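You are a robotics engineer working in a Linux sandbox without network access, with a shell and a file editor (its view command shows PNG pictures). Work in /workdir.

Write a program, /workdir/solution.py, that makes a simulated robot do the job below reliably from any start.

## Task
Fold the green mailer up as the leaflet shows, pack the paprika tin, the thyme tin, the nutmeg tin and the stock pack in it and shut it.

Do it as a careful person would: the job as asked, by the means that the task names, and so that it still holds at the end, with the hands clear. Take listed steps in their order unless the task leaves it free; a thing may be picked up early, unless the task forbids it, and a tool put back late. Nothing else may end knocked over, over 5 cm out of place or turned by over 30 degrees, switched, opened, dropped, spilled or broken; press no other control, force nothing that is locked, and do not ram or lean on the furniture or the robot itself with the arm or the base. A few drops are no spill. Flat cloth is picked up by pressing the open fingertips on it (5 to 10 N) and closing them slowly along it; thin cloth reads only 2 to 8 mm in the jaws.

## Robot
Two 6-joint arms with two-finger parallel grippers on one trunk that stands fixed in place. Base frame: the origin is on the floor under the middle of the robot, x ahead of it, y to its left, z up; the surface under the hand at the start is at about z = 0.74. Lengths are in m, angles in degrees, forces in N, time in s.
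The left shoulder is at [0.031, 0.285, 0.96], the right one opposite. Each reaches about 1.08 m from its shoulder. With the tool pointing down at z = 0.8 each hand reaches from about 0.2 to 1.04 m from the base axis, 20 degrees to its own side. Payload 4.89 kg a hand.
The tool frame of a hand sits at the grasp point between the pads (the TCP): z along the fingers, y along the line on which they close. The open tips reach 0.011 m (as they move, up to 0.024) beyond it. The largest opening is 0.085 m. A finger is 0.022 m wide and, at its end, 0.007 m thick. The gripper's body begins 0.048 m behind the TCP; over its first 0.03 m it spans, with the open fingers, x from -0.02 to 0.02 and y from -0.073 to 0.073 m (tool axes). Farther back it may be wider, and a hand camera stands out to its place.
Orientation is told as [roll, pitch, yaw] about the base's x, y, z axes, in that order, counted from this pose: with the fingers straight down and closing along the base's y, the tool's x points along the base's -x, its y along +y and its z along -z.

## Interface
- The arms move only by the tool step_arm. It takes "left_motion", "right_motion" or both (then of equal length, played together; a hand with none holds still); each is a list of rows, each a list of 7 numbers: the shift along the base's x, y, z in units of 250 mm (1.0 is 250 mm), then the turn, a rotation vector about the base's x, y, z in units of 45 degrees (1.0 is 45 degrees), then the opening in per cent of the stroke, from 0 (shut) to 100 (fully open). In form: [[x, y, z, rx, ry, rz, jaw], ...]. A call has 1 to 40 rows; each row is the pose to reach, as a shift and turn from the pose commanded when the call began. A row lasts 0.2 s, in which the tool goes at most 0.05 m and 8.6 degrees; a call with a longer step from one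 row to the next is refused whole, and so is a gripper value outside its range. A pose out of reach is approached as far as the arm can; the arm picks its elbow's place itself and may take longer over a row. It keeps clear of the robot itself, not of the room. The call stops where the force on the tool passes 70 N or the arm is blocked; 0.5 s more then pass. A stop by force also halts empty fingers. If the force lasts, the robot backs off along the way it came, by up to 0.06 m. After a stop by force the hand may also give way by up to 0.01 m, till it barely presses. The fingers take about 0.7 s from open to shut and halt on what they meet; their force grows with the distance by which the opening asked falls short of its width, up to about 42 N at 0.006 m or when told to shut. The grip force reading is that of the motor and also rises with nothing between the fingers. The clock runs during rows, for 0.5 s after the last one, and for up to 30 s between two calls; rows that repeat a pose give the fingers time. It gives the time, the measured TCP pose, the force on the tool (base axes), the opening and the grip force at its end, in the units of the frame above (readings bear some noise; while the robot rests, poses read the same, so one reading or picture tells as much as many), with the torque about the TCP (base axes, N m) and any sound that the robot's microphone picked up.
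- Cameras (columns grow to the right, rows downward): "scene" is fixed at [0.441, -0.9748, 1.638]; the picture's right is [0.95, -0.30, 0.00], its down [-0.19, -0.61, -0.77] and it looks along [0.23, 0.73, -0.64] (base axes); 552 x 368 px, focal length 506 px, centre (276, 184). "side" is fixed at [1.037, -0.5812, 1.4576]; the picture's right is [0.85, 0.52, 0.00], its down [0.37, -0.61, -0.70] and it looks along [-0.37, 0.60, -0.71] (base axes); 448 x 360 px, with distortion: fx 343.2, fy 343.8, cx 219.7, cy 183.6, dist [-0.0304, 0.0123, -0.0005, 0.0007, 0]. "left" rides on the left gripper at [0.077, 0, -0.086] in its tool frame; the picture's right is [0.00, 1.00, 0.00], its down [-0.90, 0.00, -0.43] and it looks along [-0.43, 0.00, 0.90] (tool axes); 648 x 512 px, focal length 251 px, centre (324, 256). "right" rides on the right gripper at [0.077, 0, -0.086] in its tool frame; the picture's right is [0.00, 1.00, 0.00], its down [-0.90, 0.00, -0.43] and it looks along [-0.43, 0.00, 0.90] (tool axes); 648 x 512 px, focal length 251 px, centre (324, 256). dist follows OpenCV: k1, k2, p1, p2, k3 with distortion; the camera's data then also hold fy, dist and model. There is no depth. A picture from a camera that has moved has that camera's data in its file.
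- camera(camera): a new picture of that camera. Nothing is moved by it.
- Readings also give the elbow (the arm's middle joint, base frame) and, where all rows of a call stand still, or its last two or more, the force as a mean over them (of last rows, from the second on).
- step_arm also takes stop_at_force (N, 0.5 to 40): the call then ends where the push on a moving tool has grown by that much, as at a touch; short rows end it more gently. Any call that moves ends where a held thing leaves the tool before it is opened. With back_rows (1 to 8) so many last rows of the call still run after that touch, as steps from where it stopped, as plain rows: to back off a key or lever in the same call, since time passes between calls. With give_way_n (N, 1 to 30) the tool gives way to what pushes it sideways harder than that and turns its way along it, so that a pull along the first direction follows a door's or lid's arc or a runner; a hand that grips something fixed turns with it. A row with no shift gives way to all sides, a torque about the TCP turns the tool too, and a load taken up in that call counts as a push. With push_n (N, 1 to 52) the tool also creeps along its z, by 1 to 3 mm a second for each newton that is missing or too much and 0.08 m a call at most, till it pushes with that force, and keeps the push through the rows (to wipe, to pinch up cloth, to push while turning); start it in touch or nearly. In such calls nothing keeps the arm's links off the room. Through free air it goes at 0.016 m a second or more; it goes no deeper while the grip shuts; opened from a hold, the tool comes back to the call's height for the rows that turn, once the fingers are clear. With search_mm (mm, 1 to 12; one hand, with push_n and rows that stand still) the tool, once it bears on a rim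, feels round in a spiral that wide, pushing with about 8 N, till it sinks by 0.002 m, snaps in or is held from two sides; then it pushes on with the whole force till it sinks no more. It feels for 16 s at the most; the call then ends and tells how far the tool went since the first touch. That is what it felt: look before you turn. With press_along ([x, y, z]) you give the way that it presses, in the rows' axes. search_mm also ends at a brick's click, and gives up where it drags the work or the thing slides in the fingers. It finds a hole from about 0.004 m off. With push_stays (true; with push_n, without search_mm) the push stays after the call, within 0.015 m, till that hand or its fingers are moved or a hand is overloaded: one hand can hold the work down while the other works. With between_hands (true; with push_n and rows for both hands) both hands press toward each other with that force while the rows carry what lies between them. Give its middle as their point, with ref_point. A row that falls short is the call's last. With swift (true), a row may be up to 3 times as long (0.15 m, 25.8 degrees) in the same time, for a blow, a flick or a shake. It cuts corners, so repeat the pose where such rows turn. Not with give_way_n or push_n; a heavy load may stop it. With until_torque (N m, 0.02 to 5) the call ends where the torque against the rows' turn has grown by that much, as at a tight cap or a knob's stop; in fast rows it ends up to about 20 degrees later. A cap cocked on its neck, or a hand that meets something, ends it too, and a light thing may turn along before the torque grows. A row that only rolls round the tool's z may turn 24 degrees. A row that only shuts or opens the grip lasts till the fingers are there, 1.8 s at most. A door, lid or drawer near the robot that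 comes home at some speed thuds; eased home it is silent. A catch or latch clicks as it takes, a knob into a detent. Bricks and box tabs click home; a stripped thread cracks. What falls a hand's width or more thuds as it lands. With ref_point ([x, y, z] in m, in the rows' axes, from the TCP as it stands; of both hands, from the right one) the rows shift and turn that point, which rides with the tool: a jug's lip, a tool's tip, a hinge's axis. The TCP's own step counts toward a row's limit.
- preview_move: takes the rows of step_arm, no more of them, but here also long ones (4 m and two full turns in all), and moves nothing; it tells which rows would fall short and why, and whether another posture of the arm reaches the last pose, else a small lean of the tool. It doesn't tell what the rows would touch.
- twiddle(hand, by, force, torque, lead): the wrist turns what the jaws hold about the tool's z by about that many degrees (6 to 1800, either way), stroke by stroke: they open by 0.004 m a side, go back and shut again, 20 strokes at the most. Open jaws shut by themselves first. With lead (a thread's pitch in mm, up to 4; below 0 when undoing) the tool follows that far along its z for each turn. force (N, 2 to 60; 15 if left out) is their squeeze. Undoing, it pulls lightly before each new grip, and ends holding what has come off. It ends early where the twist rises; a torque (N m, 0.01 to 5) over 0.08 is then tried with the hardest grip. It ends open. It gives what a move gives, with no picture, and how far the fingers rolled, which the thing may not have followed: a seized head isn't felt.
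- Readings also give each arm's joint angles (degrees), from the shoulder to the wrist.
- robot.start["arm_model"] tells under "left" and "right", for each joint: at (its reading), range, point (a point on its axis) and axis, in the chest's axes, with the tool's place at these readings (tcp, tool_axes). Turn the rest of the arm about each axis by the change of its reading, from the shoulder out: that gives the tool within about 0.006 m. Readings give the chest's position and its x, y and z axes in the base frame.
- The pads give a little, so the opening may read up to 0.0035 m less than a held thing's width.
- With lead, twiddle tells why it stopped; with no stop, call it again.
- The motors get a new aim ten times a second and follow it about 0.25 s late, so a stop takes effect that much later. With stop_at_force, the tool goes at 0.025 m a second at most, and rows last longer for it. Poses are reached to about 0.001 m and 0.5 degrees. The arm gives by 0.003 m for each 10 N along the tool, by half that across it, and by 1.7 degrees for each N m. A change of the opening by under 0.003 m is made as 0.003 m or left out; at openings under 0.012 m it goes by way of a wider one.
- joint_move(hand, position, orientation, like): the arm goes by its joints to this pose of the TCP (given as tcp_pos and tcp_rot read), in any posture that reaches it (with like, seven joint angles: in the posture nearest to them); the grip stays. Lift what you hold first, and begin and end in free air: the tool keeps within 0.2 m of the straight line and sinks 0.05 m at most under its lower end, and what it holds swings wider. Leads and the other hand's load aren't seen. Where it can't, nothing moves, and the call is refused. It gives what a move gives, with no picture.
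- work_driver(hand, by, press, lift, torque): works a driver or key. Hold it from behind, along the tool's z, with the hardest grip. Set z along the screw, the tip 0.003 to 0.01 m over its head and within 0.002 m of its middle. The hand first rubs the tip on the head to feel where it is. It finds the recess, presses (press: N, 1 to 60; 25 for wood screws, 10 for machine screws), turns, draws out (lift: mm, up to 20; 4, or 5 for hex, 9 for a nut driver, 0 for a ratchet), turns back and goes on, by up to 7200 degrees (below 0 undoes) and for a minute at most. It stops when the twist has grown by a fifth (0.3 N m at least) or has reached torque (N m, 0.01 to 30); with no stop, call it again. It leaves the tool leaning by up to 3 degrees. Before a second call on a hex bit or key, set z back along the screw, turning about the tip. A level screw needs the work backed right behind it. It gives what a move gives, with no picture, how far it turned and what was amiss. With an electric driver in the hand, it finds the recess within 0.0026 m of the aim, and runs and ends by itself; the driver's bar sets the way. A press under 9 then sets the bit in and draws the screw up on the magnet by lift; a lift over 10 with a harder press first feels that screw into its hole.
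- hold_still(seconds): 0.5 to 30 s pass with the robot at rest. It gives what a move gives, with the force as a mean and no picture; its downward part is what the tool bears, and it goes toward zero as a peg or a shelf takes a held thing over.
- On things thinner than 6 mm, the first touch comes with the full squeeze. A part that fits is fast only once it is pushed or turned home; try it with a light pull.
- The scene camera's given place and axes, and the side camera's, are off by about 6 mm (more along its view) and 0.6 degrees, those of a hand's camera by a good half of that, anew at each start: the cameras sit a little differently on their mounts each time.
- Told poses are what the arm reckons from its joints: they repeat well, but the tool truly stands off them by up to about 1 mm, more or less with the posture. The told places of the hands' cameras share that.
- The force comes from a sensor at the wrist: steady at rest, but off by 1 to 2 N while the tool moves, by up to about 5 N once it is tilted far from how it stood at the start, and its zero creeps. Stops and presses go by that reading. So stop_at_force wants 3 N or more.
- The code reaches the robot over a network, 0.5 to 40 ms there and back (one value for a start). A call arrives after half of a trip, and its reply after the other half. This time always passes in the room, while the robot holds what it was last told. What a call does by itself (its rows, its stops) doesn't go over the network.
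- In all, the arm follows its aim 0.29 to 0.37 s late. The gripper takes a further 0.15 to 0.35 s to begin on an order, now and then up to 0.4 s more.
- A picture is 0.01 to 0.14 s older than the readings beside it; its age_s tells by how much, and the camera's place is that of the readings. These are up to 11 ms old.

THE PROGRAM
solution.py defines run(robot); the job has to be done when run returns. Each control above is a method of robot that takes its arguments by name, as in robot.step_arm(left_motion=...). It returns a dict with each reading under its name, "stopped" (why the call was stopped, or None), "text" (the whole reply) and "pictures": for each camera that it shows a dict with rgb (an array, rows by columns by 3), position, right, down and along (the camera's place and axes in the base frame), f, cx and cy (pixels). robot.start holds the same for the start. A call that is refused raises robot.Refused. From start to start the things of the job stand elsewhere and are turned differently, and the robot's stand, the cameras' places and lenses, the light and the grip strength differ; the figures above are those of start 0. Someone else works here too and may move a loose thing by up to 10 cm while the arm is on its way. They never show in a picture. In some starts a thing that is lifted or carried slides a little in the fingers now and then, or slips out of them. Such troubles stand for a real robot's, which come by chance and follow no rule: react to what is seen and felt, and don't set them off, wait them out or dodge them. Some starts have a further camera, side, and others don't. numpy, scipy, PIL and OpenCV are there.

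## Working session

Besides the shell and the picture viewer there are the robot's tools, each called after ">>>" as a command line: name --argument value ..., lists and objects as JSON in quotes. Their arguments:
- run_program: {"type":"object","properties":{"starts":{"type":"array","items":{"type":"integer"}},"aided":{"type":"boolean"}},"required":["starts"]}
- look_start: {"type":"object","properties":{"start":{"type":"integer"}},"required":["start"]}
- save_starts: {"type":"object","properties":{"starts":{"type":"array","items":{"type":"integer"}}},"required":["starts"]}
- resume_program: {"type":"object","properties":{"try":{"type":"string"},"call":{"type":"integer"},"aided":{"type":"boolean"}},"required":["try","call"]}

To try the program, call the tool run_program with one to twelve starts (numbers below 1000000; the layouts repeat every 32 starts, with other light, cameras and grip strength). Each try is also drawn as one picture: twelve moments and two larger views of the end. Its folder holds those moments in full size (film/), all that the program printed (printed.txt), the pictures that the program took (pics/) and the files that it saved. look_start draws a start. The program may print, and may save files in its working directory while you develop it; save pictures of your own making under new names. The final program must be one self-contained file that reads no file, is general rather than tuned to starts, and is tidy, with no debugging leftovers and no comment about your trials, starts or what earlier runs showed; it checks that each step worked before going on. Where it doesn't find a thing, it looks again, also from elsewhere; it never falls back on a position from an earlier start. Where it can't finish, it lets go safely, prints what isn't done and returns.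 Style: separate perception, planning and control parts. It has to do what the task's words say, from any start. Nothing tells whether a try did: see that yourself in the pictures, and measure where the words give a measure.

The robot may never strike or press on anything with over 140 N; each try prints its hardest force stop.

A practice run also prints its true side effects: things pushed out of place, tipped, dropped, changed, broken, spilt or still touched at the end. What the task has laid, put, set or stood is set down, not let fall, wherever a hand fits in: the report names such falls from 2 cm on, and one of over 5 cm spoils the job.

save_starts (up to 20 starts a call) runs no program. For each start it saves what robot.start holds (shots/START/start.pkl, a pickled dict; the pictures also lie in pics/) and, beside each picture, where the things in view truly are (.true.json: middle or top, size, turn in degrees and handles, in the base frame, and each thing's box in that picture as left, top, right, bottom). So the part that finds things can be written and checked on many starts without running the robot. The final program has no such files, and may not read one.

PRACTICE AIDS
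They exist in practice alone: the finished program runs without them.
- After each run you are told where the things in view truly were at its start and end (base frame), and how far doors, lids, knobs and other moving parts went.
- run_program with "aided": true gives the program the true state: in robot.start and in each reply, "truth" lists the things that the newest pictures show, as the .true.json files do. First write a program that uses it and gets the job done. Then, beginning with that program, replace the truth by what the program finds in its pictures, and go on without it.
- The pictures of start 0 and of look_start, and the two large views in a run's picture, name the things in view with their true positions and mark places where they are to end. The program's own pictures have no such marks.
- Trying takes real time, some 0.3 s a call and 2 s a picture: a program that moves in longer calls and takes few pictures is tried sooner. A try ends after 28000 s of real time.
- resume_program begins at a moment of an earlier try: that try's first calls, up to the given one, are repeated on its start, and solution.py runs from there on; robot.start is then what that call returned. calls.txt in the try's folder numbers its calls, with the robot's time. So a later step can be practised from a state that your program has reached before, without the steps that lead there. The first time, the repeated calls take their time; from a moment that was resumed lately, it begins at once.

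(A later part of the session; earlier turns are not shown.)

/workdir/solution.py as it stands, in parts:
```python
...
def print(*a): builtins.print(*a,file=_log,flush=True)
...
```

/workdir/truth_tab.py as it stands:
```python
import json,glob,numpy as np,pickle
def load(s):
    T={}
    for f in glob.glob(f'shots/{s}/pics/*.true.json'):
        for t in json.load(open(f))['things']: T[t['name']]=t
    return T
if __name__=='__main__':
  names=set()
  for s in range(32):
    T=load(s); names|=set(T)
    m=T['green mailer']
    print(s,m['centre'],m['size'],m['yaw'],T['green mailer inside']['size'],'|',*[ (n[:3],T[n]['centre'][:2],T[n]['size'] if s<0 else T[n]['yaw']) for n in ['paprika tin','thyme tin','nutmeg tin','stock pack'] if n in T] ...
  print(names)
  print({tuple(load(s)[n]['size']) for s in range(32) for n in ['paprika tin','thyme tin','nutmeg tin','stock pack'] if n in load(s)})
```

View /workdir/pics/m2.png

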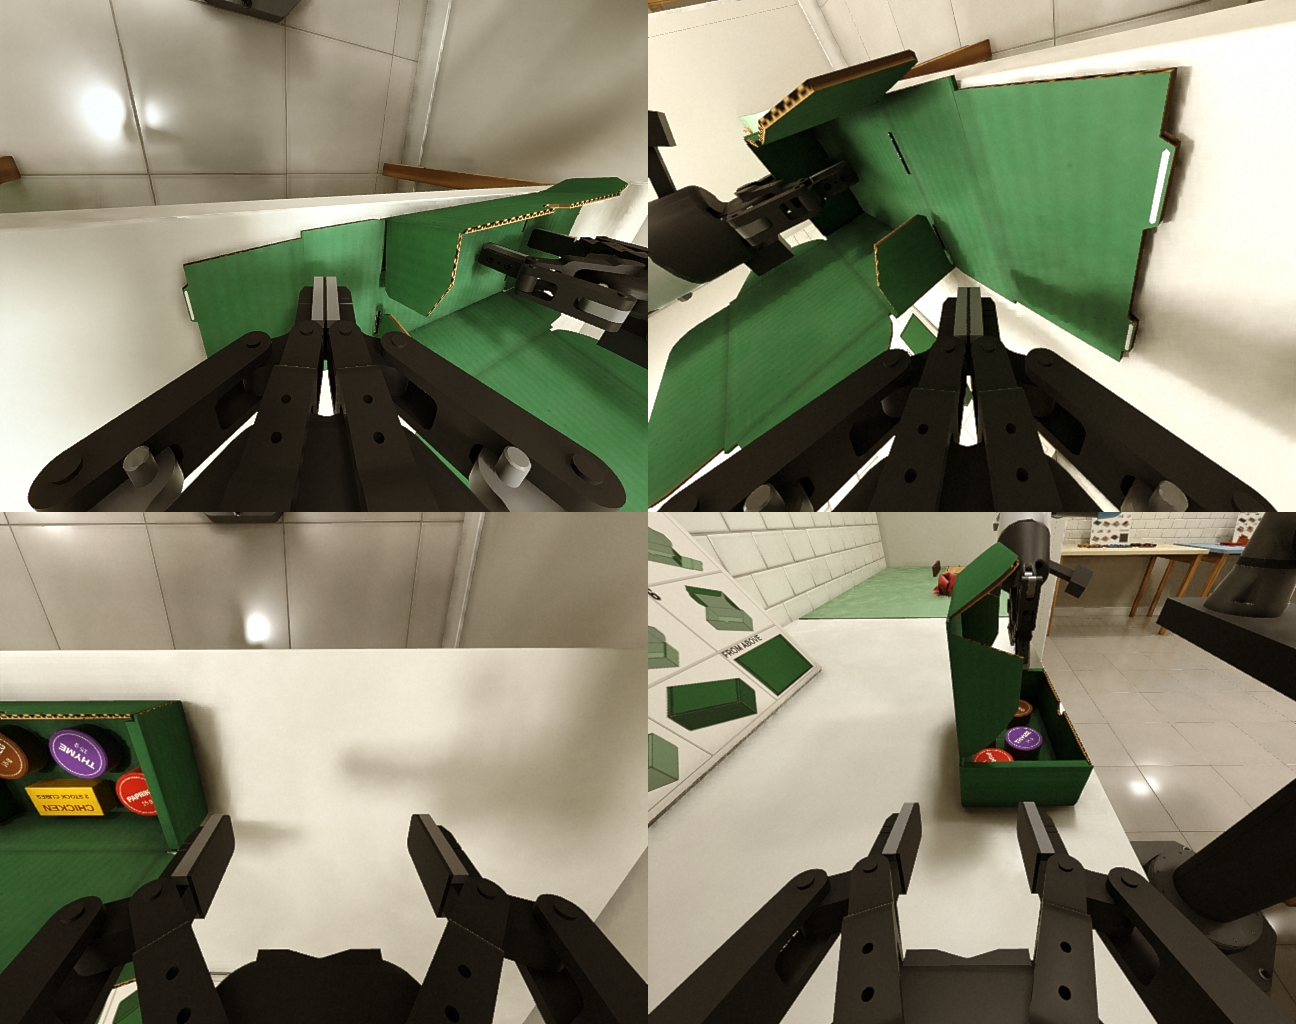

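View /workdir/pics/m.png

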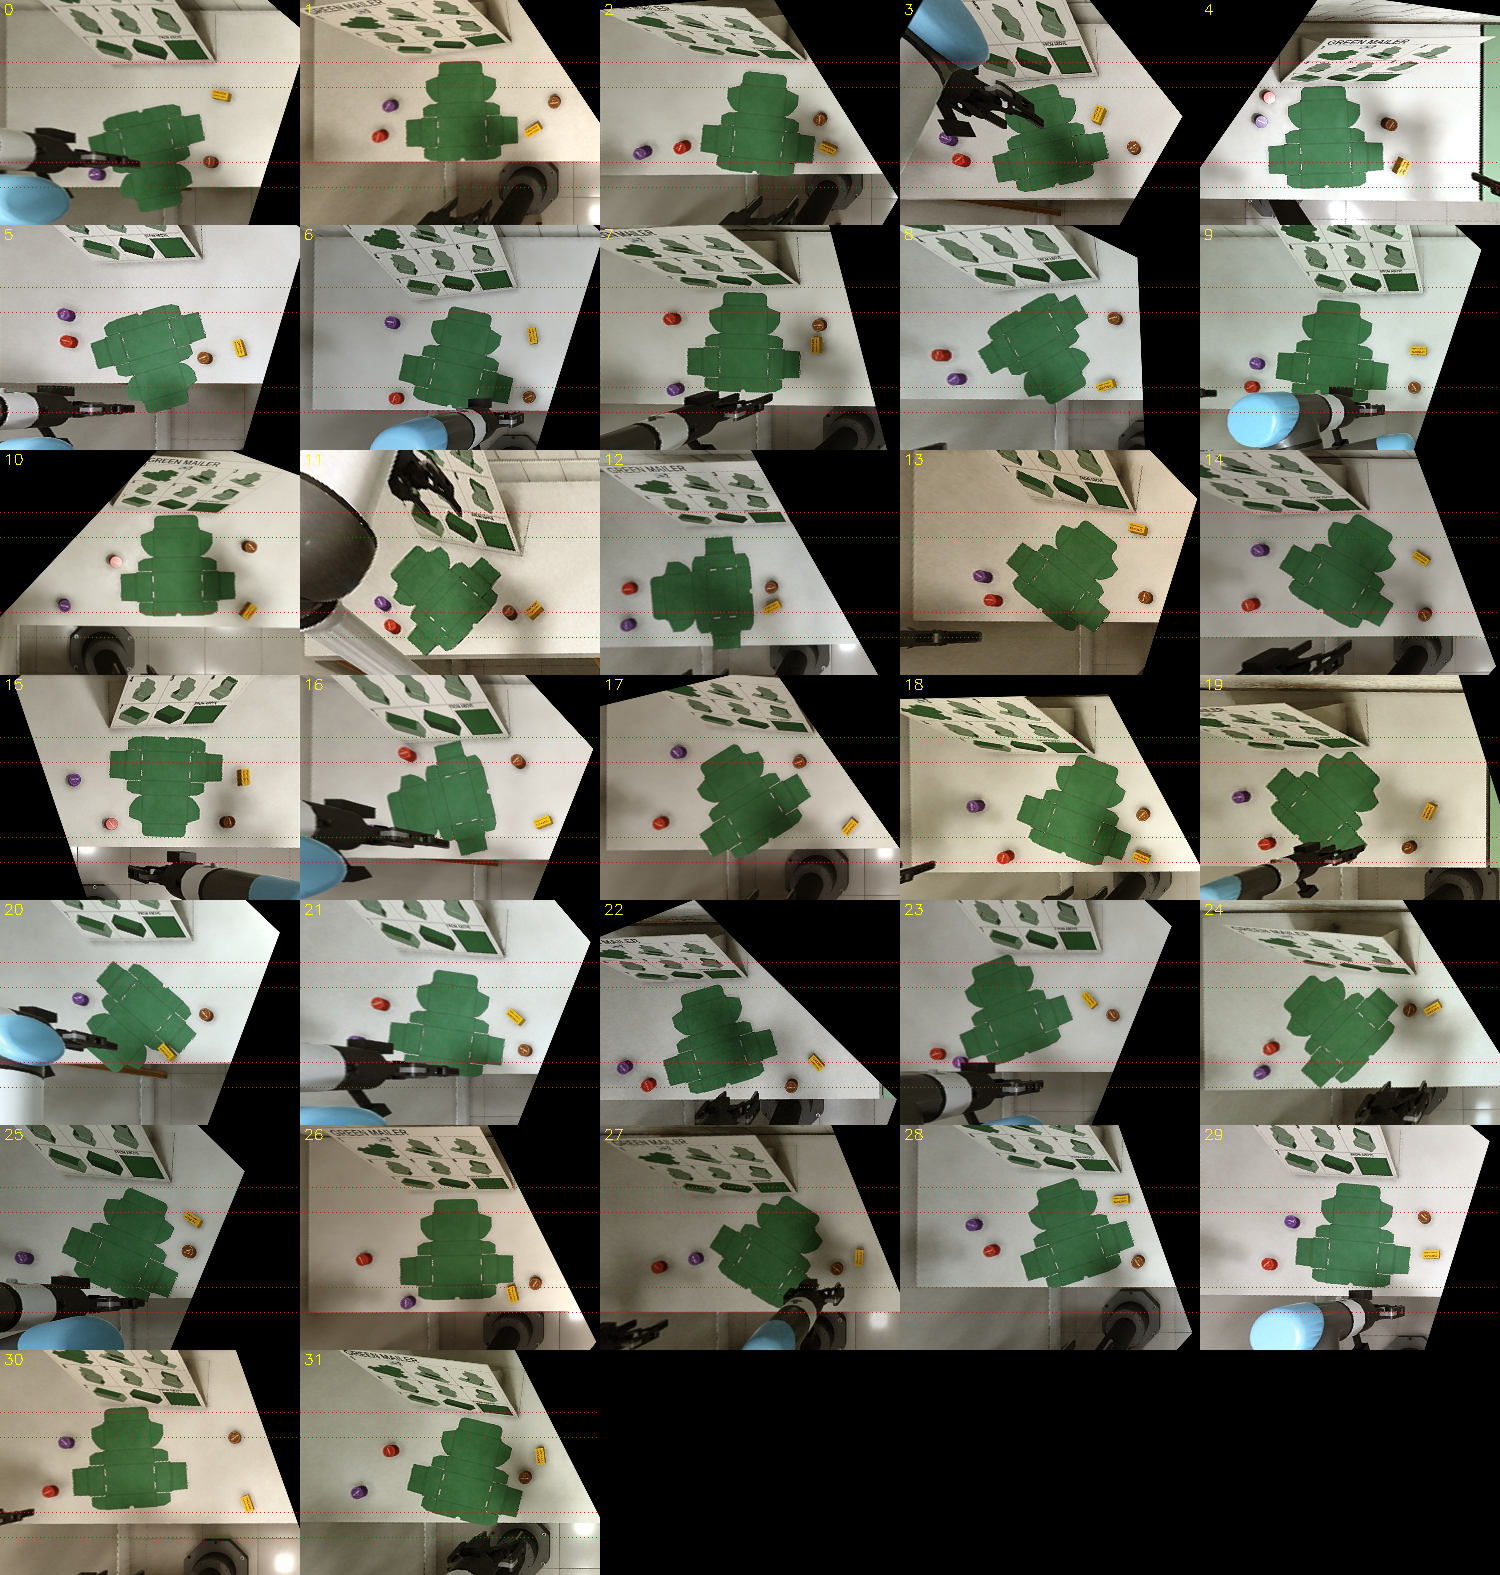

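```bash
cd /workdir && cut -c1-170 runs/023*/log.txt | head -40; cut -c1-170 runs/025*/log.txt | sed -n '1,200p' | grep -n 'ear\|dwell\|free' | head -20; python - <<'EOF'
import json,numpy as np,pickle
c=json.load(open('runs/038_start30/pics/314_left.json')); print(c)
def ray(c,u,v): return np.array(c['along'])+np.array(c['right'])*(u-c['cx'])/c['f']+np.array(c['down'])*(v-c['cy'])/c['f']
for u,v in ((465,5),(445,130)):
    d=ray(c,u,v); p=np.array(c['position']); print(p-d*p[2]/d[2])
for s in range(32):
    st=pickle.load(open(f'shots/{s}/start.pkl','rb')); c=st['pictures']['left']; d=st['pictures']['right']
    if s%4==0: print(s,{k:v for k,v in c.items() if k not in('rgb','position','right','down','along')},d['f'],c['rgb'].shape,st['left_tcp_pos'],st['right_tcp_pos'],st['left_tcp_rot'])
EOF
cat runs/033*/log.txt | cut -c1-330 | head -12; cat runs/033*/solution.py | tail -22
```

```text
#2 seesaw t27 l(-40,-104,-2) F(-1,-2,4) w0 r(110,252,39) F(1,-1,-6) w0 | M(-0,-2) -0.0 tilt12 FW=-4
#3 under t29 l(-40,-105,-2) F(0,-4,3) w0 r(61,252,26) F(4,3,-6) w0 | M(-6,-7) 2.7 tilt11 FW=-5
#4 let go t30 l(-41,-104,9) F(0,-0,-1) w0 r(61,252,25) F(2,-0,-7) w0 | M(-6,-6) 2.7 tilt7 
#7 held t35 l(-25,-9,8) F(-1,-1,8) w86 r(61,252,25) F(2,-0,-7) w0 | M(-6,-7) 2.8 BW=8 L=6
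#8 arc 30 t36 l(-25,-9,8) F(-5,-1,25) w86 r(61,233,85) F(3,0,-7) w0 | M(-6,-7) 2.8 BW=22 L=12
#9 arc 60 t39 l(-25,-9,8) F(-4,-1,25) w86 r(62,168,160) F(1,1,-5) w0 | M(-6,-7) 2.8 BW=52 L=11
#10 arc 110 t42 l(-25,-9,8) F(-4,-2,25) w86 r(62,5,185) F(1,1,-4) w0 | M(-6,-7) 2.7 BW=103 L=10
#12 released t45 l(-25,-9,8) F(-4,-2,25) w86 r(61,205,127) F(2,-1,-5) w0 | M(-6,-7) 2.8 BW=45
#17 held t53 l(-150,-24,9) F(-0,-3,12) w46 r(78,211,127) F(2,-0,-5) w0 | M(0,0) 0.1 BW=44?
#18 lid t56 l(-150,-23,8) F(-1,-6,36) w46 r(62,-33,170) F(1,1,-3) w0 | M(0,0) -0.1 BW=44? L=7
#19 down t58 l(-150,-23,8) F(-1,-5,36) w46 r(-22,47,45) F(2,3,-1) w0 | M(0,0) -0.1 BW=118
#20 push t60 l(-149,-23,8) F(-1,-7,36) w46 r(-21,29,36) F(1,9,3) w0 | M(-0,-2) -0.8 BW=139 LBE=-5
#21 dwell t67 l(-149,-23,8) F(-0,-7,36) w46 r(-21,27,35) F(1,6,1) w0 | M(-0,-3) -1.0 BW=141 LBE=-11 RBE=-11
#23 released t68 l(-149,-24,8) F(0,-7,37) w46 r(-23,77,42) F(0,1,-2) w0 | M(-0,-3) -1.2 BW=94
   (left the tool)
#30 held t83 l(-35,10,3) F(-2,-2,12) w86 r(225,-93,110) F(0,-0,-2) w0 | M(0,0) -0.1 BW=80
#32 up t88 l(-35,12,3) F(-2,-6,34) w86 r(55,-104,-6) F(-0,-4,-8) w0 | M(0,2) 0.5 BW=80 FW=20
#33 push t91 l(-35,12,3) F(-2,-6,34) w86 r(53,-38,45) F(1,-6,-3) w0 | M(0,2) 0.6 BW=80 FW=121
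#34 push t92 l(-35,13,3) F(-1,-4,33) w86 r(53,-20,34) F(-1,-11,6) w0 | M(1,3) 0.9 BW=80 FW=143 LFE=-17 RFE=-17
#35 dwell t99 l(-34,13,3) F(-2,-3,33) w86 r(53,-19,32) F(-1,-9,3) w0 | M(1,3) 0.8 BW=80 FW=145 LFE=-25 RFE=-25
#37 released t101 l(-34,13,3) F(-2,-3,34) w86 r(53,-75,45) F(1,-2,-2) w0 | M(1,3) 0.8 BW=80 FW=85 LFE=-10 RFE=-10
wall 121.59335017204285
2:#8 ear 100 t115 l(-75,-8,3) F(-3,-8,34) w86 r(102,20,17) F(2,-1,-3) w0 | M(0,0) -0.0 BW=80? FW=85 LFE=-10 RBE=98 RFE=-10
3:#9 ear top t116 l(-75,-8,3) F(-3,-9,35) w86 r(69,31,17) F(1,-2,-1) w0 | M(0,0) -0.0 BW=77 FW=85 LFE=-10 RBE=150 RFE=-10
4:#10 dwell t122 l(-75,-8,3) F(-4,-8,34) w86 r(70,31,17) F(1,-2,-1) w0 | M(0,0) -0.0 BW=77 FW=85 LFE=-10 RBE=149 RFE=-10
5:#11 ear back t124 l(-75,-8,3) F(-4,-9,35) w86 r(128,34,18) F(1,-1,-5) w0 | M(0,0) -0.0 BW=77? FW=85 LFE=-10 RBE=87 RFE=-10
6:#13 free t125 l(-75,-8,3) F(-2,-8,35) w86 r(159,33,28) F(0,-1,-4) w0 | M(0,0) -0.0 BW=77 FW=85 LFE=-10 RBE=87 RFE=-10?
7:#15 ear 100 t129 l(-75,-8,3) F(-1,-7,34) w86 r(102,-20,17) F(2,0,-3) w0 | M(0,0) -0.0 BW=77? FW=86 LFE=-10 RBE=87 RFE=102
8:#16 ear top t131 l(-75,-8,3) F(-1,-8,34) w86 r(70,-31,17) F(1,1,-1) w0 | M(0,0) -0.0 BW=77 FW=81 LFE=-10 RBE=87 RFE=153
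9:#17 dwell t136 l(-75,-8,3) F(-1,-7,34) w86 r(70,-30,17) F(0,1,-1) w0 | M(0,0) -0.0 BW=77 FW=81 LFE=-10 RBE=87 RFE=152
10:#18 ear back t138 l(-75,-8,3) F(-2,-8,34) w86 r(129,-33,17) F(1,0,-2) w0 | M(0,0) -0.0 BW=77? FW=81 LFE=-10 RBE=87 RFE=89
11:#20 free t139 l(-75,-8,3) F(-2,-8,34) w86 r(160,-33,27) F(1,0,-3) w0 | M(0,0) -0.0 BW=77? FW=81 LFE=-10 RBE=87 RFE=89
14:#24 fw free t144 l(-75,-8,3) F(-2,-7,34) w86 r(69,-91,41) F(0,1,-2) w0 | M(0,0) 0.1 BW=77 FW=85 LFE=-10 RBE=87 RFE=89
16:#26 fw free t146 l(-75,-7,3) F(-2,-6,34) w86 r(69,-91,41) F(-0,0,-2) w0 | M(0,1) 0.1 BW=77 FW=85 LFE=-10 RBE=87 RFE=89
18:#28 fw free t149 l(-75,-6,3) F(-3,-3,34) w86 r(69,-90,40) F(-0,0,-2) w0 | M(0,2) 0.4 BW=77 FW=85 LFE=-10 RBE=87 RFE=89
20:#32 bw free t155 l(-75,-6,3) F(-2,-4,35) w86 r(83,94,39) F(1,1,-4) w0 | M(1,1) 0.1 BW=81 FW=85 LFE=-10 RBE=87 RFE=89?
22:#35 bw free t158 l(-74,-7,3) F(-2,-4,35) w86 r(83,94,39) F(1,1,-4) w0 | M(1,-0) -0.5 BW=81 FW=85 LFE=-10 RBE=87 RFE=89?
24:#38 bw free t161 l(-74,-7,3) F(-2,-5,35) w86 r(83,93,38) F(0,1,-4) w0 | M(2,-1) -1.0 BW=81 FW=85 LFE=-10 RBE=87 RFE=89?
{'position': [0.5625, 0.2306, 0.9684], 'right': [0.0009, 1.0, -0.0071], 'down': [0.9027, 0.0021, 0.4302], 'along': [0.4302, -0.0068, -0.9027], 'f': 251.0, 'cx': 324.0, 'cy': 256.0, 'age_s': 0.084}
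[0.22060207 0.63106934 0.        ]
[5.43069215e-01 6.39868846e-01 1.11022302e-16]
0 {'f': 251.0, 'cx': 324.0, 'cy': 256.0, 'age_s': 0.029} 251.0 (512, 648, 3) [0.5303, 0.181, 1.0025] [0.5425, -0.2717, 1.0643] [0.0, 0.0, 0.0]
4 {'f': 251.0, 'cx': 324.0, 'cy': 256.0, 'age_s': 0.039} 251.0 (512, 648, 3) [0.5081, 0.3188, 1.0051] [0.7074, -0.1927, 0.9734] [0.0, 0.0, 0.0]
8 {'f': 251.0, 'cx': 324.0, 'cy': 256.0, 'age_s': 0.032} 251.0 (512, 648, 3) [0.687, 0.3647, 1.0543] [0.5403, -0.148, 1.0818] [0.0, 0.0, 0.0]
12 {'f': 251.0, 'cx': 324.0, 'cy': 256.0, 'age_s': 0.088} 251.0 (512, 648, 3) [0.5769, 0.49, 0.9738] [0.5577, -0.0549, 1.0416] [0.0, 0.0, 0.0]
16 {'f': 251.0, 'cx': 324.0, 'cy': 256.0, 'age_s': 0.025} 251.0 (512, 648, 3) [0.5268, 0.1904, 1.0038] [0.5163, -0.2188, 0.9735] [0.0, 0.0, 0.0]
20 {'f': 251.0, 'cx': 324.0, 'cy': 256.0, 'age_s': 0.11} 251.0 (512, 648, 3) [0.5097, 0.2341, 1.0814] [0.5889, -0.1423, 1.0569] [0.1, 0.0, 0.2]
24 {'f': 251.0, 'cx': 324.0, 'cy': 256.0, 'age_s': 0.043} 251.0 (512, 648, 3) [0.5334, 0.2618, 1.0814] [0.7172, -0.3546, 1.0147] [0.0, 0.0, 0.0]
28 {'f': 251.0, 'cx': 324.0, 'cy': 256.0, 'age_s': 0.026} 251.0 (512, 648, 3) [0.6818, 0.2334, 1.039] [0.6153, -0.3397, 1.0292] [0.0, 0.0, 0.0]
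(55, -150, -25) 90 20 -45 right hand would fall short: row 2 (row 2: the arm would meet the robot's body; short by 0.032 m and 3.0 degrees; no clear posture reaches the last pose from here; it does with the tool turned by [-10.0, 10.0, -5.0] degrees about the base axes)
(55, -150, -25) 90 35 -35 right hand would fall short: row 2 (row 2: the arm would meet the robot's body; short by 0.045 m and 5.0 degrees; no clear posture reaches the last pose from here; it does with the tool turned by [5.0, -12.0, -7.0] degrees about the base axes)
(55, -150, -25) 45 35 -35 right hand would fall short: row 2 (row 2: the arm would meet the robot's body; short by 0.045 m and 5.0 degrees; no clear posture reaches the last pose from here; it does with the tool turned by [-12.0, 9.0, -1.0] degrees about the base axes)
(55, -150, -25) 0 35 -35 right hand would fall short: row 2 (row 2: the arm would meet the robot's body; short by 0.045 m and 5.0 degrees; no clear posture reaches the last pose from here; it does with the tool turned by [-12.0, 9.0, -1.0] degrees about the base axes)
(55, -150, -25) 90 45 -25 right hand would fall short: row 2 (row 2: the arm would meet the robot's body; short by 0.107 m and 12.0 degrees; no clear posture reaches the last pose from here; it does with the tool turned by [4.0, -11.0, -10.0] degrees about the base axes)
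(55, -150, -25) 90 0 -60 right hand would fall short: row 2 (row 2: the arm would meet the robot's body; short by 0.054 m and 8.0 degrees; no clear posture reaches the last pose from here; it does with the tool turned by [-11.0, 21.0, -18.0] degrees about the base axes)
(55, -150, -25) 0 45 -45 right hand would fall short: row 2 (row 2: the arm would meet the robot's body; short by 0.174 m and 23.0 degrees; another posture of the arm reaches the last pose)
(55, -150, -25) -45 45 -45 right hand would fall short: row 2 (row 2: the arm would meet the robot's body; short by 0.172 m and 24.0 degrees; another posture of the arm reaches the last pose)
(55, -150, -25) 45 45 -45 right hand would fall short: row 2 (row 2: the arm would meet the robot's body; short by 0.174 m and 23.0 degrees; another posture of the arm reaches the last pose)
(55, -104, -20) 90 20 -45 right hand would fall short: row 2 (row 2: the arm would meet the robot's body; short by 0.029 m and 3.0 degrees; no clear posture reaches the last pose from here; it does with the tool turned by [-10.0, 10.0, -5.0] degrees about the base axes)
(55, -104, -20) 90 35 -35 right hand would fall short: row 2 (row 2: the arm would meet the robot's body; short by 0.022 m and 2.0 degrees; no clear posture reaches the last pose from here; it does with the tool turned by [5.0, -12.0, -7.0] degrees about the base axes)
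(55, -104, -20) 45 35 -35 right hand would fall short: row 2 (row 2: the arm would meet the robot's body; short by 0.022 m and 2.0 degrees; no clear posture reaches the last pose from here; it does with the tool turned by [-5.0, -9.0, -11.0] degrees about the base axes)
    def pinch(d,w=None,dz=0):
        c,sn=cs(d); r=np.interp(d,[0,90],[21,44]); th=np.interp(d,[0,90],[50,80]); k=V(103.3-6.7*cs(th)[1],59.6+6.7*cs(th)[0])
        return VP((105,np.interp(d,[0,90],[24,16.8])+dz),(k[0]-r*c-1.5*sn,k[1]-r*sn+1.5*c+dz),w)
    for d in (0,20,40,55,70,82):
        A.go(h,pinch(d),pinch(d),v=10); A.show('pinch %d'%d)
    A.go(h,*[pinch(90,8)]*3); A.show('shut')
    A.go(h,pinch(90,8,-7),v=2); A.show('down')
    A.jaw(h,35); A.show('open'); A.shift(h,(0,0,70)); A.show('up',h)
def seat(A,s):
    h=HAND[s]; R=ori(0,s*10,0)
    A.go(h,A.P((s*100,0,80),ori(0,0,0),35),A.P((s*99,0,80),R,0),A.P((s*99,0,78),R,0),A.P((s*99,0,68),R,0))
    A.go(h,A.P((s*99,0,52),R,0),v=3); A.show('seat')
    A.go(h,A.P((s*99,0,100),R,0)); A.show('up')
def run(robot):
    A=Arms(robot); A.c=V(445+33,0,740); A.a=-90; A.M=rot(Z,-90)
    def pv(h,*poses):
        rows=[[float(x) for x in(*((p-A.p[h])/250),*(Rot.from_matrix(R@A.R[h].T).as_rotvec(degrees=True)/45),w/.85)] for p,R,w in poses]
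        try: r=robot.preview_move(**{h+'_motion':rows}); return r['text'].replace('\n',' ')[:260]
        except robot.Refused as e: return 'REF '+str(e)[:200]
    for pt in ((55,-150,-25),(55,-104,-20),(150,-50,-15)):
        for sp,lx,ly in ((90,20,-45),(90,35,-35),(45,35,-35),(0,35,-35),(90,45,-25),(90,0,-60),(0,45,-45),(-45,45,-45),(45,45,-45)):
            print(pt,sp,lx,ly,pv('right',A.P((pt[0]+50,pt[1],200),ori(sp,lx/2,ly/2)),A.P(pt,ori(sp,lx,ly))))
```

```bash
cd /workdir && cat > ortho_hands.py <<'EOF'
import pickle,cv2,numpy as np,sys
def proj(c,P):
    d=P-np.array(c['position']); z=d@np.array(c['along']); z=np.where(z>.01,z,1e-9); return c['cx']+c['f']*(d@np.array(c['right']))/z, c['cy']+c.get('fy',c['f'])*(d@np.array(c['down']))/z, z
ims=[]
for s in range(32):
    st=pickle.load(open(f'shots/{s}/start.pkl','rb')); c=st['pictures']['left']; row=[]
    for zz,xs in ((.74,np.arange(.85,.45,-.004)),(0,np.arange(.55,.25,-.004))):
        ys=np.arange(.85,.3,-.003); X,Y=np.meshgrid(xs,ys,indexing='ij')
        u,v,z=proj(c,np.stack([X,Y,X*0+zz],-1)); im=cv2.remap(np.ascontiguousarray(c['rgb'][...,::-1]),u.astype('f4'),v.astype('f4'),cv2.INTER_LINEAR)
        for y in(.5,.6,.7): im[::5,int((.85-y)/.003)]=(0,0,255)
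        row.append(im)
    im=np.vstack(row); cv2.putText(im,str(s),(3,14),0,.5,(0,255,255),1); ims.append(im)
cv2.imwrite('pics/m.png',np.vstack([np.hstack(ims[i:i+8]) for i in range(0,32,8)]))
EOF
python ortho_hands.py
```

```text
(no output)
```

View /workdir/pics/m.png

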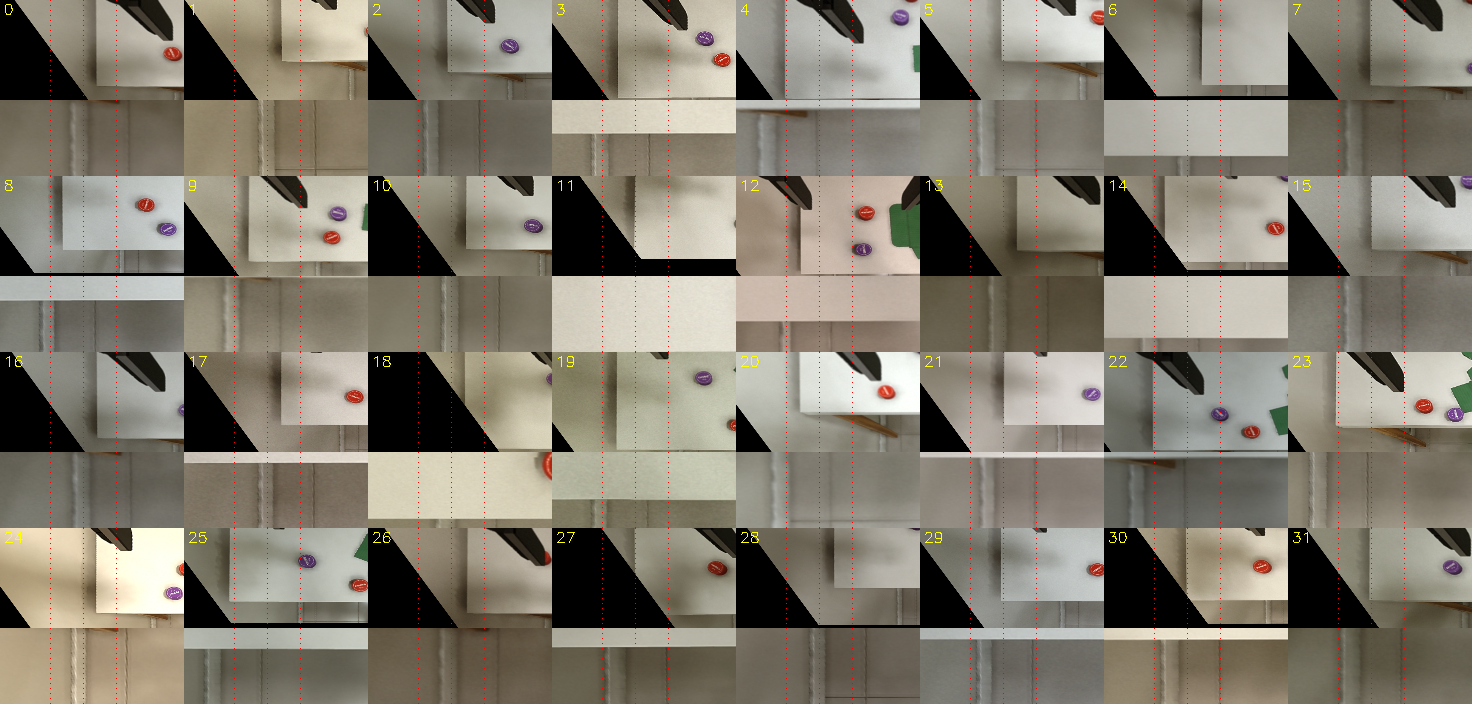

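```bash
cd /workdir
python - <<'EOF'
import json,glob,cv2,numpy as np
rows=[]
for name in ('paprika tin','thyme tin','nutmeg tin','stock pack'):
    L=[]
    for s in range(32):
        for cam in ('left','right'):
            f=glob.glob(f'shots/{s}/pics/*{cam}.png')[0]; T=json.load(open(f[:-4]+'.true.json'))['things']
            for t in T:
                if t['name']==name:
                    l,u,r,b=t['box']; cx,cy=(l+r)//2,(u+b)//2
                    if 36<cx<612 and 36<cy<300:
                        im=cv2.imread(f)[cy-36:cy+36,cx-36:cx+36]; im=cv2.resize(im,None,fx=1.5,fy=1.5,interpolation=cv2.INTER_CUBIC); cv2.putText(im,str(s),(2,12),0,.4,(255,0,0),1); L.append(im)
    L=(L+[np.zeros((108,108,3),'u1')]*26)[:26]
    rows+= [np.hstack(L[:13]),np.hstack(L[13:])]
cv2.imwrite('pics/m.png',np.vstack(rows))
EOF
```

```text
Traceback (most recent call last):
  File "<stdin>", line 10, in <module>
KeyError: 'box'
```

View /workdir/pics/m.png

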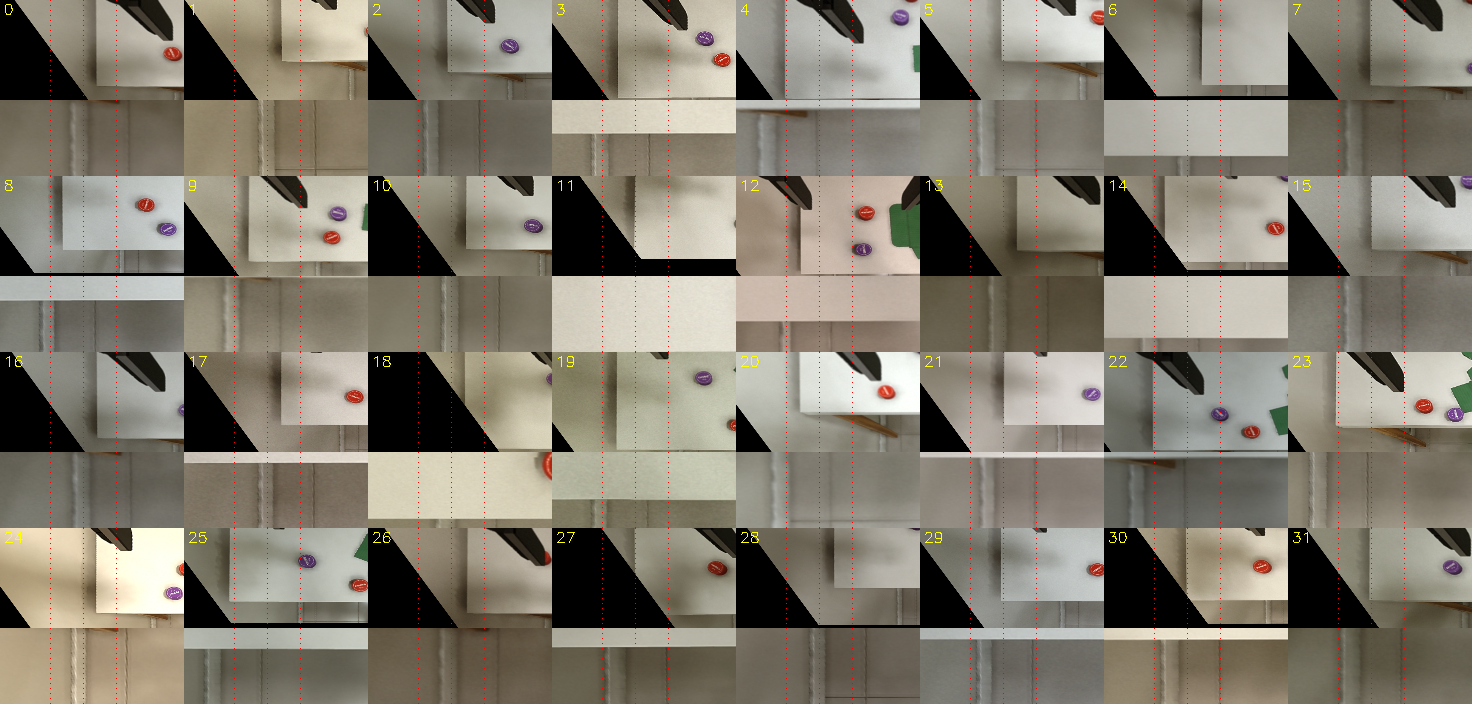

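```bash
cd /workdir && python - <<'EOF'
import json,glob,cv2,numpy as np
rows=[]
for name in ('paprika tin','thyme tin','nutmeg tin','stock pack'):
    L=[]
    for s in range(32):
        for cam in ('left','right'):
            f=glob.glob(f'shots/{s}/pics/*{cam}.png')[0]; T=json.load(open(f[:-4]+'.true.json'))['things']
            for t in T:
                if t['name']==name and 'box' in t:
                    l,u,r,b=t['box']; cx,cy=(l+r)//2,(u+b)//2
                    if 36<cx<612 and 36<cy<300:
                        im=cv2.imread(f)[cy-36:cy+36,cx-36:cx+36]; im=cv2.resize(im,None,fx=1.5,fy=1.5,interpolation=cv2.INTER_CUBIC); cv2.putText(im,str(s),(2,12),0,.4,(255,0,0),1); L.append(im)
    L=(L+[np.zeros((108,108,3),'u1')]*26)[:26]
    rows+= [np.hstack(L[:13]),np.hstack(L[13:])]
cv2.imwrite('pics/m.png',np.vstack(rows))
EOF
```

```text
(no output)
```

View /workdir/pics/m.png

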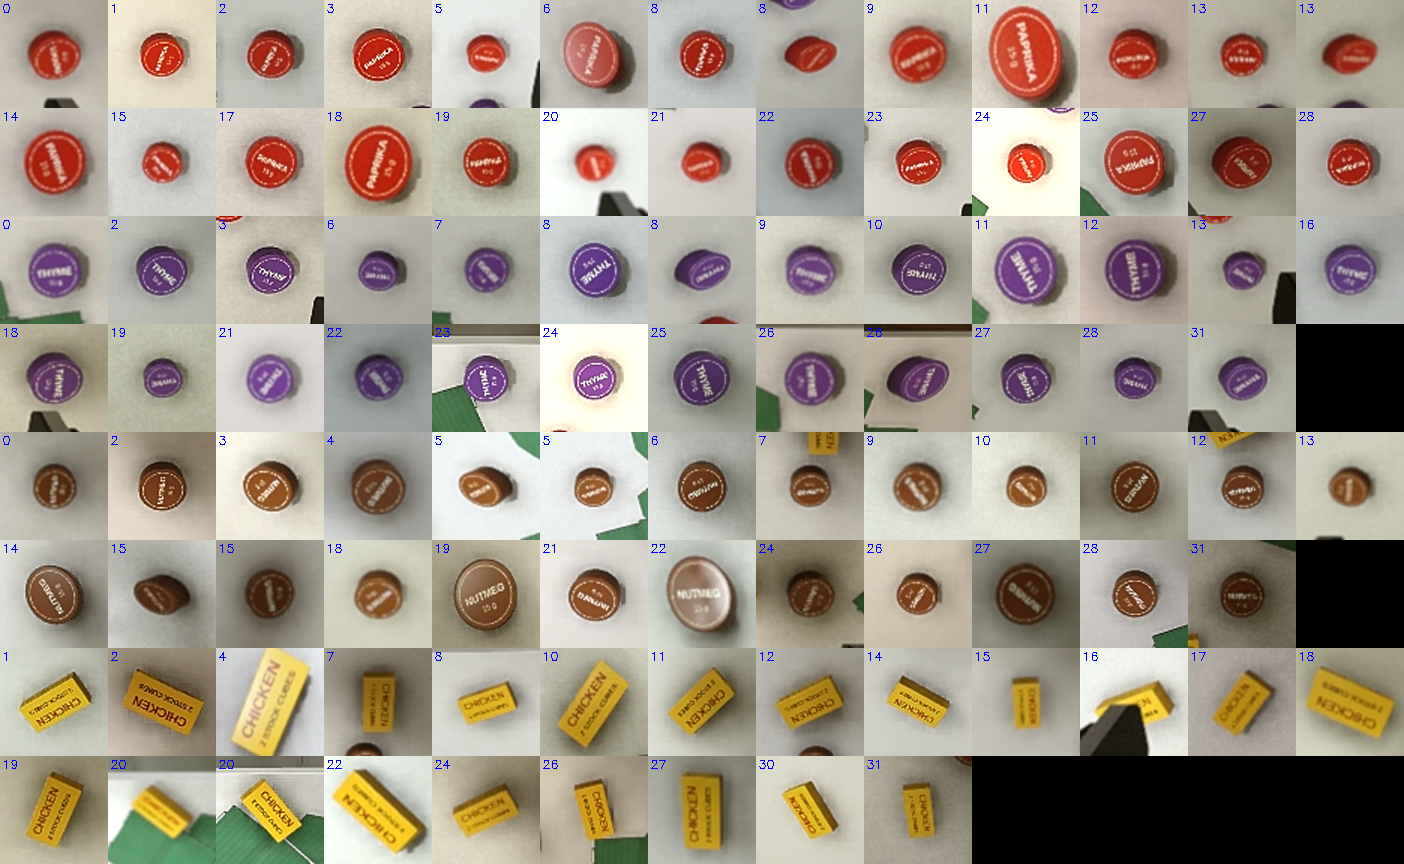

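```bash
cd /workdir && python - <<'EOF'
import json,glob,cv2,numpy as np
from truth_tab import load
L=[]
for s,name in ((23,'thyme tin'),(20,'stock pack'),(26,'stock pack')):
    for cam in ('left','right','scene','side'):
        for f in glob.glob(f'shots/{s}/pics/*{cam}.png'):
            for t in json.load(open(f[:-4]+'.true.json'))['things']:
                if t['name']==name and 'box' in t:
                    l,u,r,b=t['box']; cx,cy=(l+r)//2+50,(u+b)//2+50
                    im=np.pad(cv2.imread(f),((50,50),(50,50),(0,0)))[cy-40:cy+40,cx-40:cx+40]; im=cv2.resize(im,None,fx=3,fy=3,interpolation=cv2.INTER_CUBIC); cv2.putText(im,f'{s} {cam}',(2,12),0,.4,(255,0,0),1); L.append(im)
    T=load(s); print(s,T[name],{n:t['now'] for n,t in T.items() if abs(t.get('now',0))>.2})
for s in range(32): print(s,{n:t['now'] for n,t in load(s).items() if abs(t.get('now',0))>.5},{n:t['tilt'] for n,t in load(s).items() if t.get('tilt',0)},end='; ')
L+=[L[0]*0]*(-len(L)%5)
cv2.imwrite('pics/m.png',np.vstack([np.hstack(L[i:i+5]) for i in range(0,len(L),5)]))
EOF
```

```text
23 {'name': 'thyme tin', 'centre': [0.596, 0.348, 0.75], 'size': [0.048, 0.048, 0.02], 'yaw': -169.0, 'tilt': 0, 'foot_top_z': [0.74, 0.76], 'box': [318, 242, 348, 273]} {}
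20 {'name': 'stock pack', 'centre': [0.649, -0.065, 0.749], 'size': [0.064, 0.032, 0.019], 'yaw': 42.0, 'tilt': 0, 'foot_top_z': [0.74, 0.759], 'box': [147, 247, 190, 282]} {}
26 {'name': 'stock pack', 'centre': [0.586, -0.257, 0.749], 'size': [0.064, 0.032, 0.019], 'yaw': 14.0, 'tilt': 0, 'foot_top_z': [0.74, 0.759], 'box': [0, 208, 60, 257]} {}
0 {} {}; 1 {} {}; 2 {} {}; 3 {} {}; 4 {} {}; 5 {} {}; 6 {} {}; 7 {} {}; 8 {} {}; 9 {} {}; 10 {} {}; 11 {} {}; 12 {} {}; 13 {} {}; 14 {} {}; 15 {} {}; 16 {} {}; 17 {} {}; 18 {} {}; 19 {} {}; 20 {} {}; 21 {} {}; 22 {} {}; 23 {} {}; 24 {} {}; 25 {} {}; 26 {} {}; 27 {} {}; 28 {} {}; 29 {} {}; 30 {} {}; 31 {} {}; 
```

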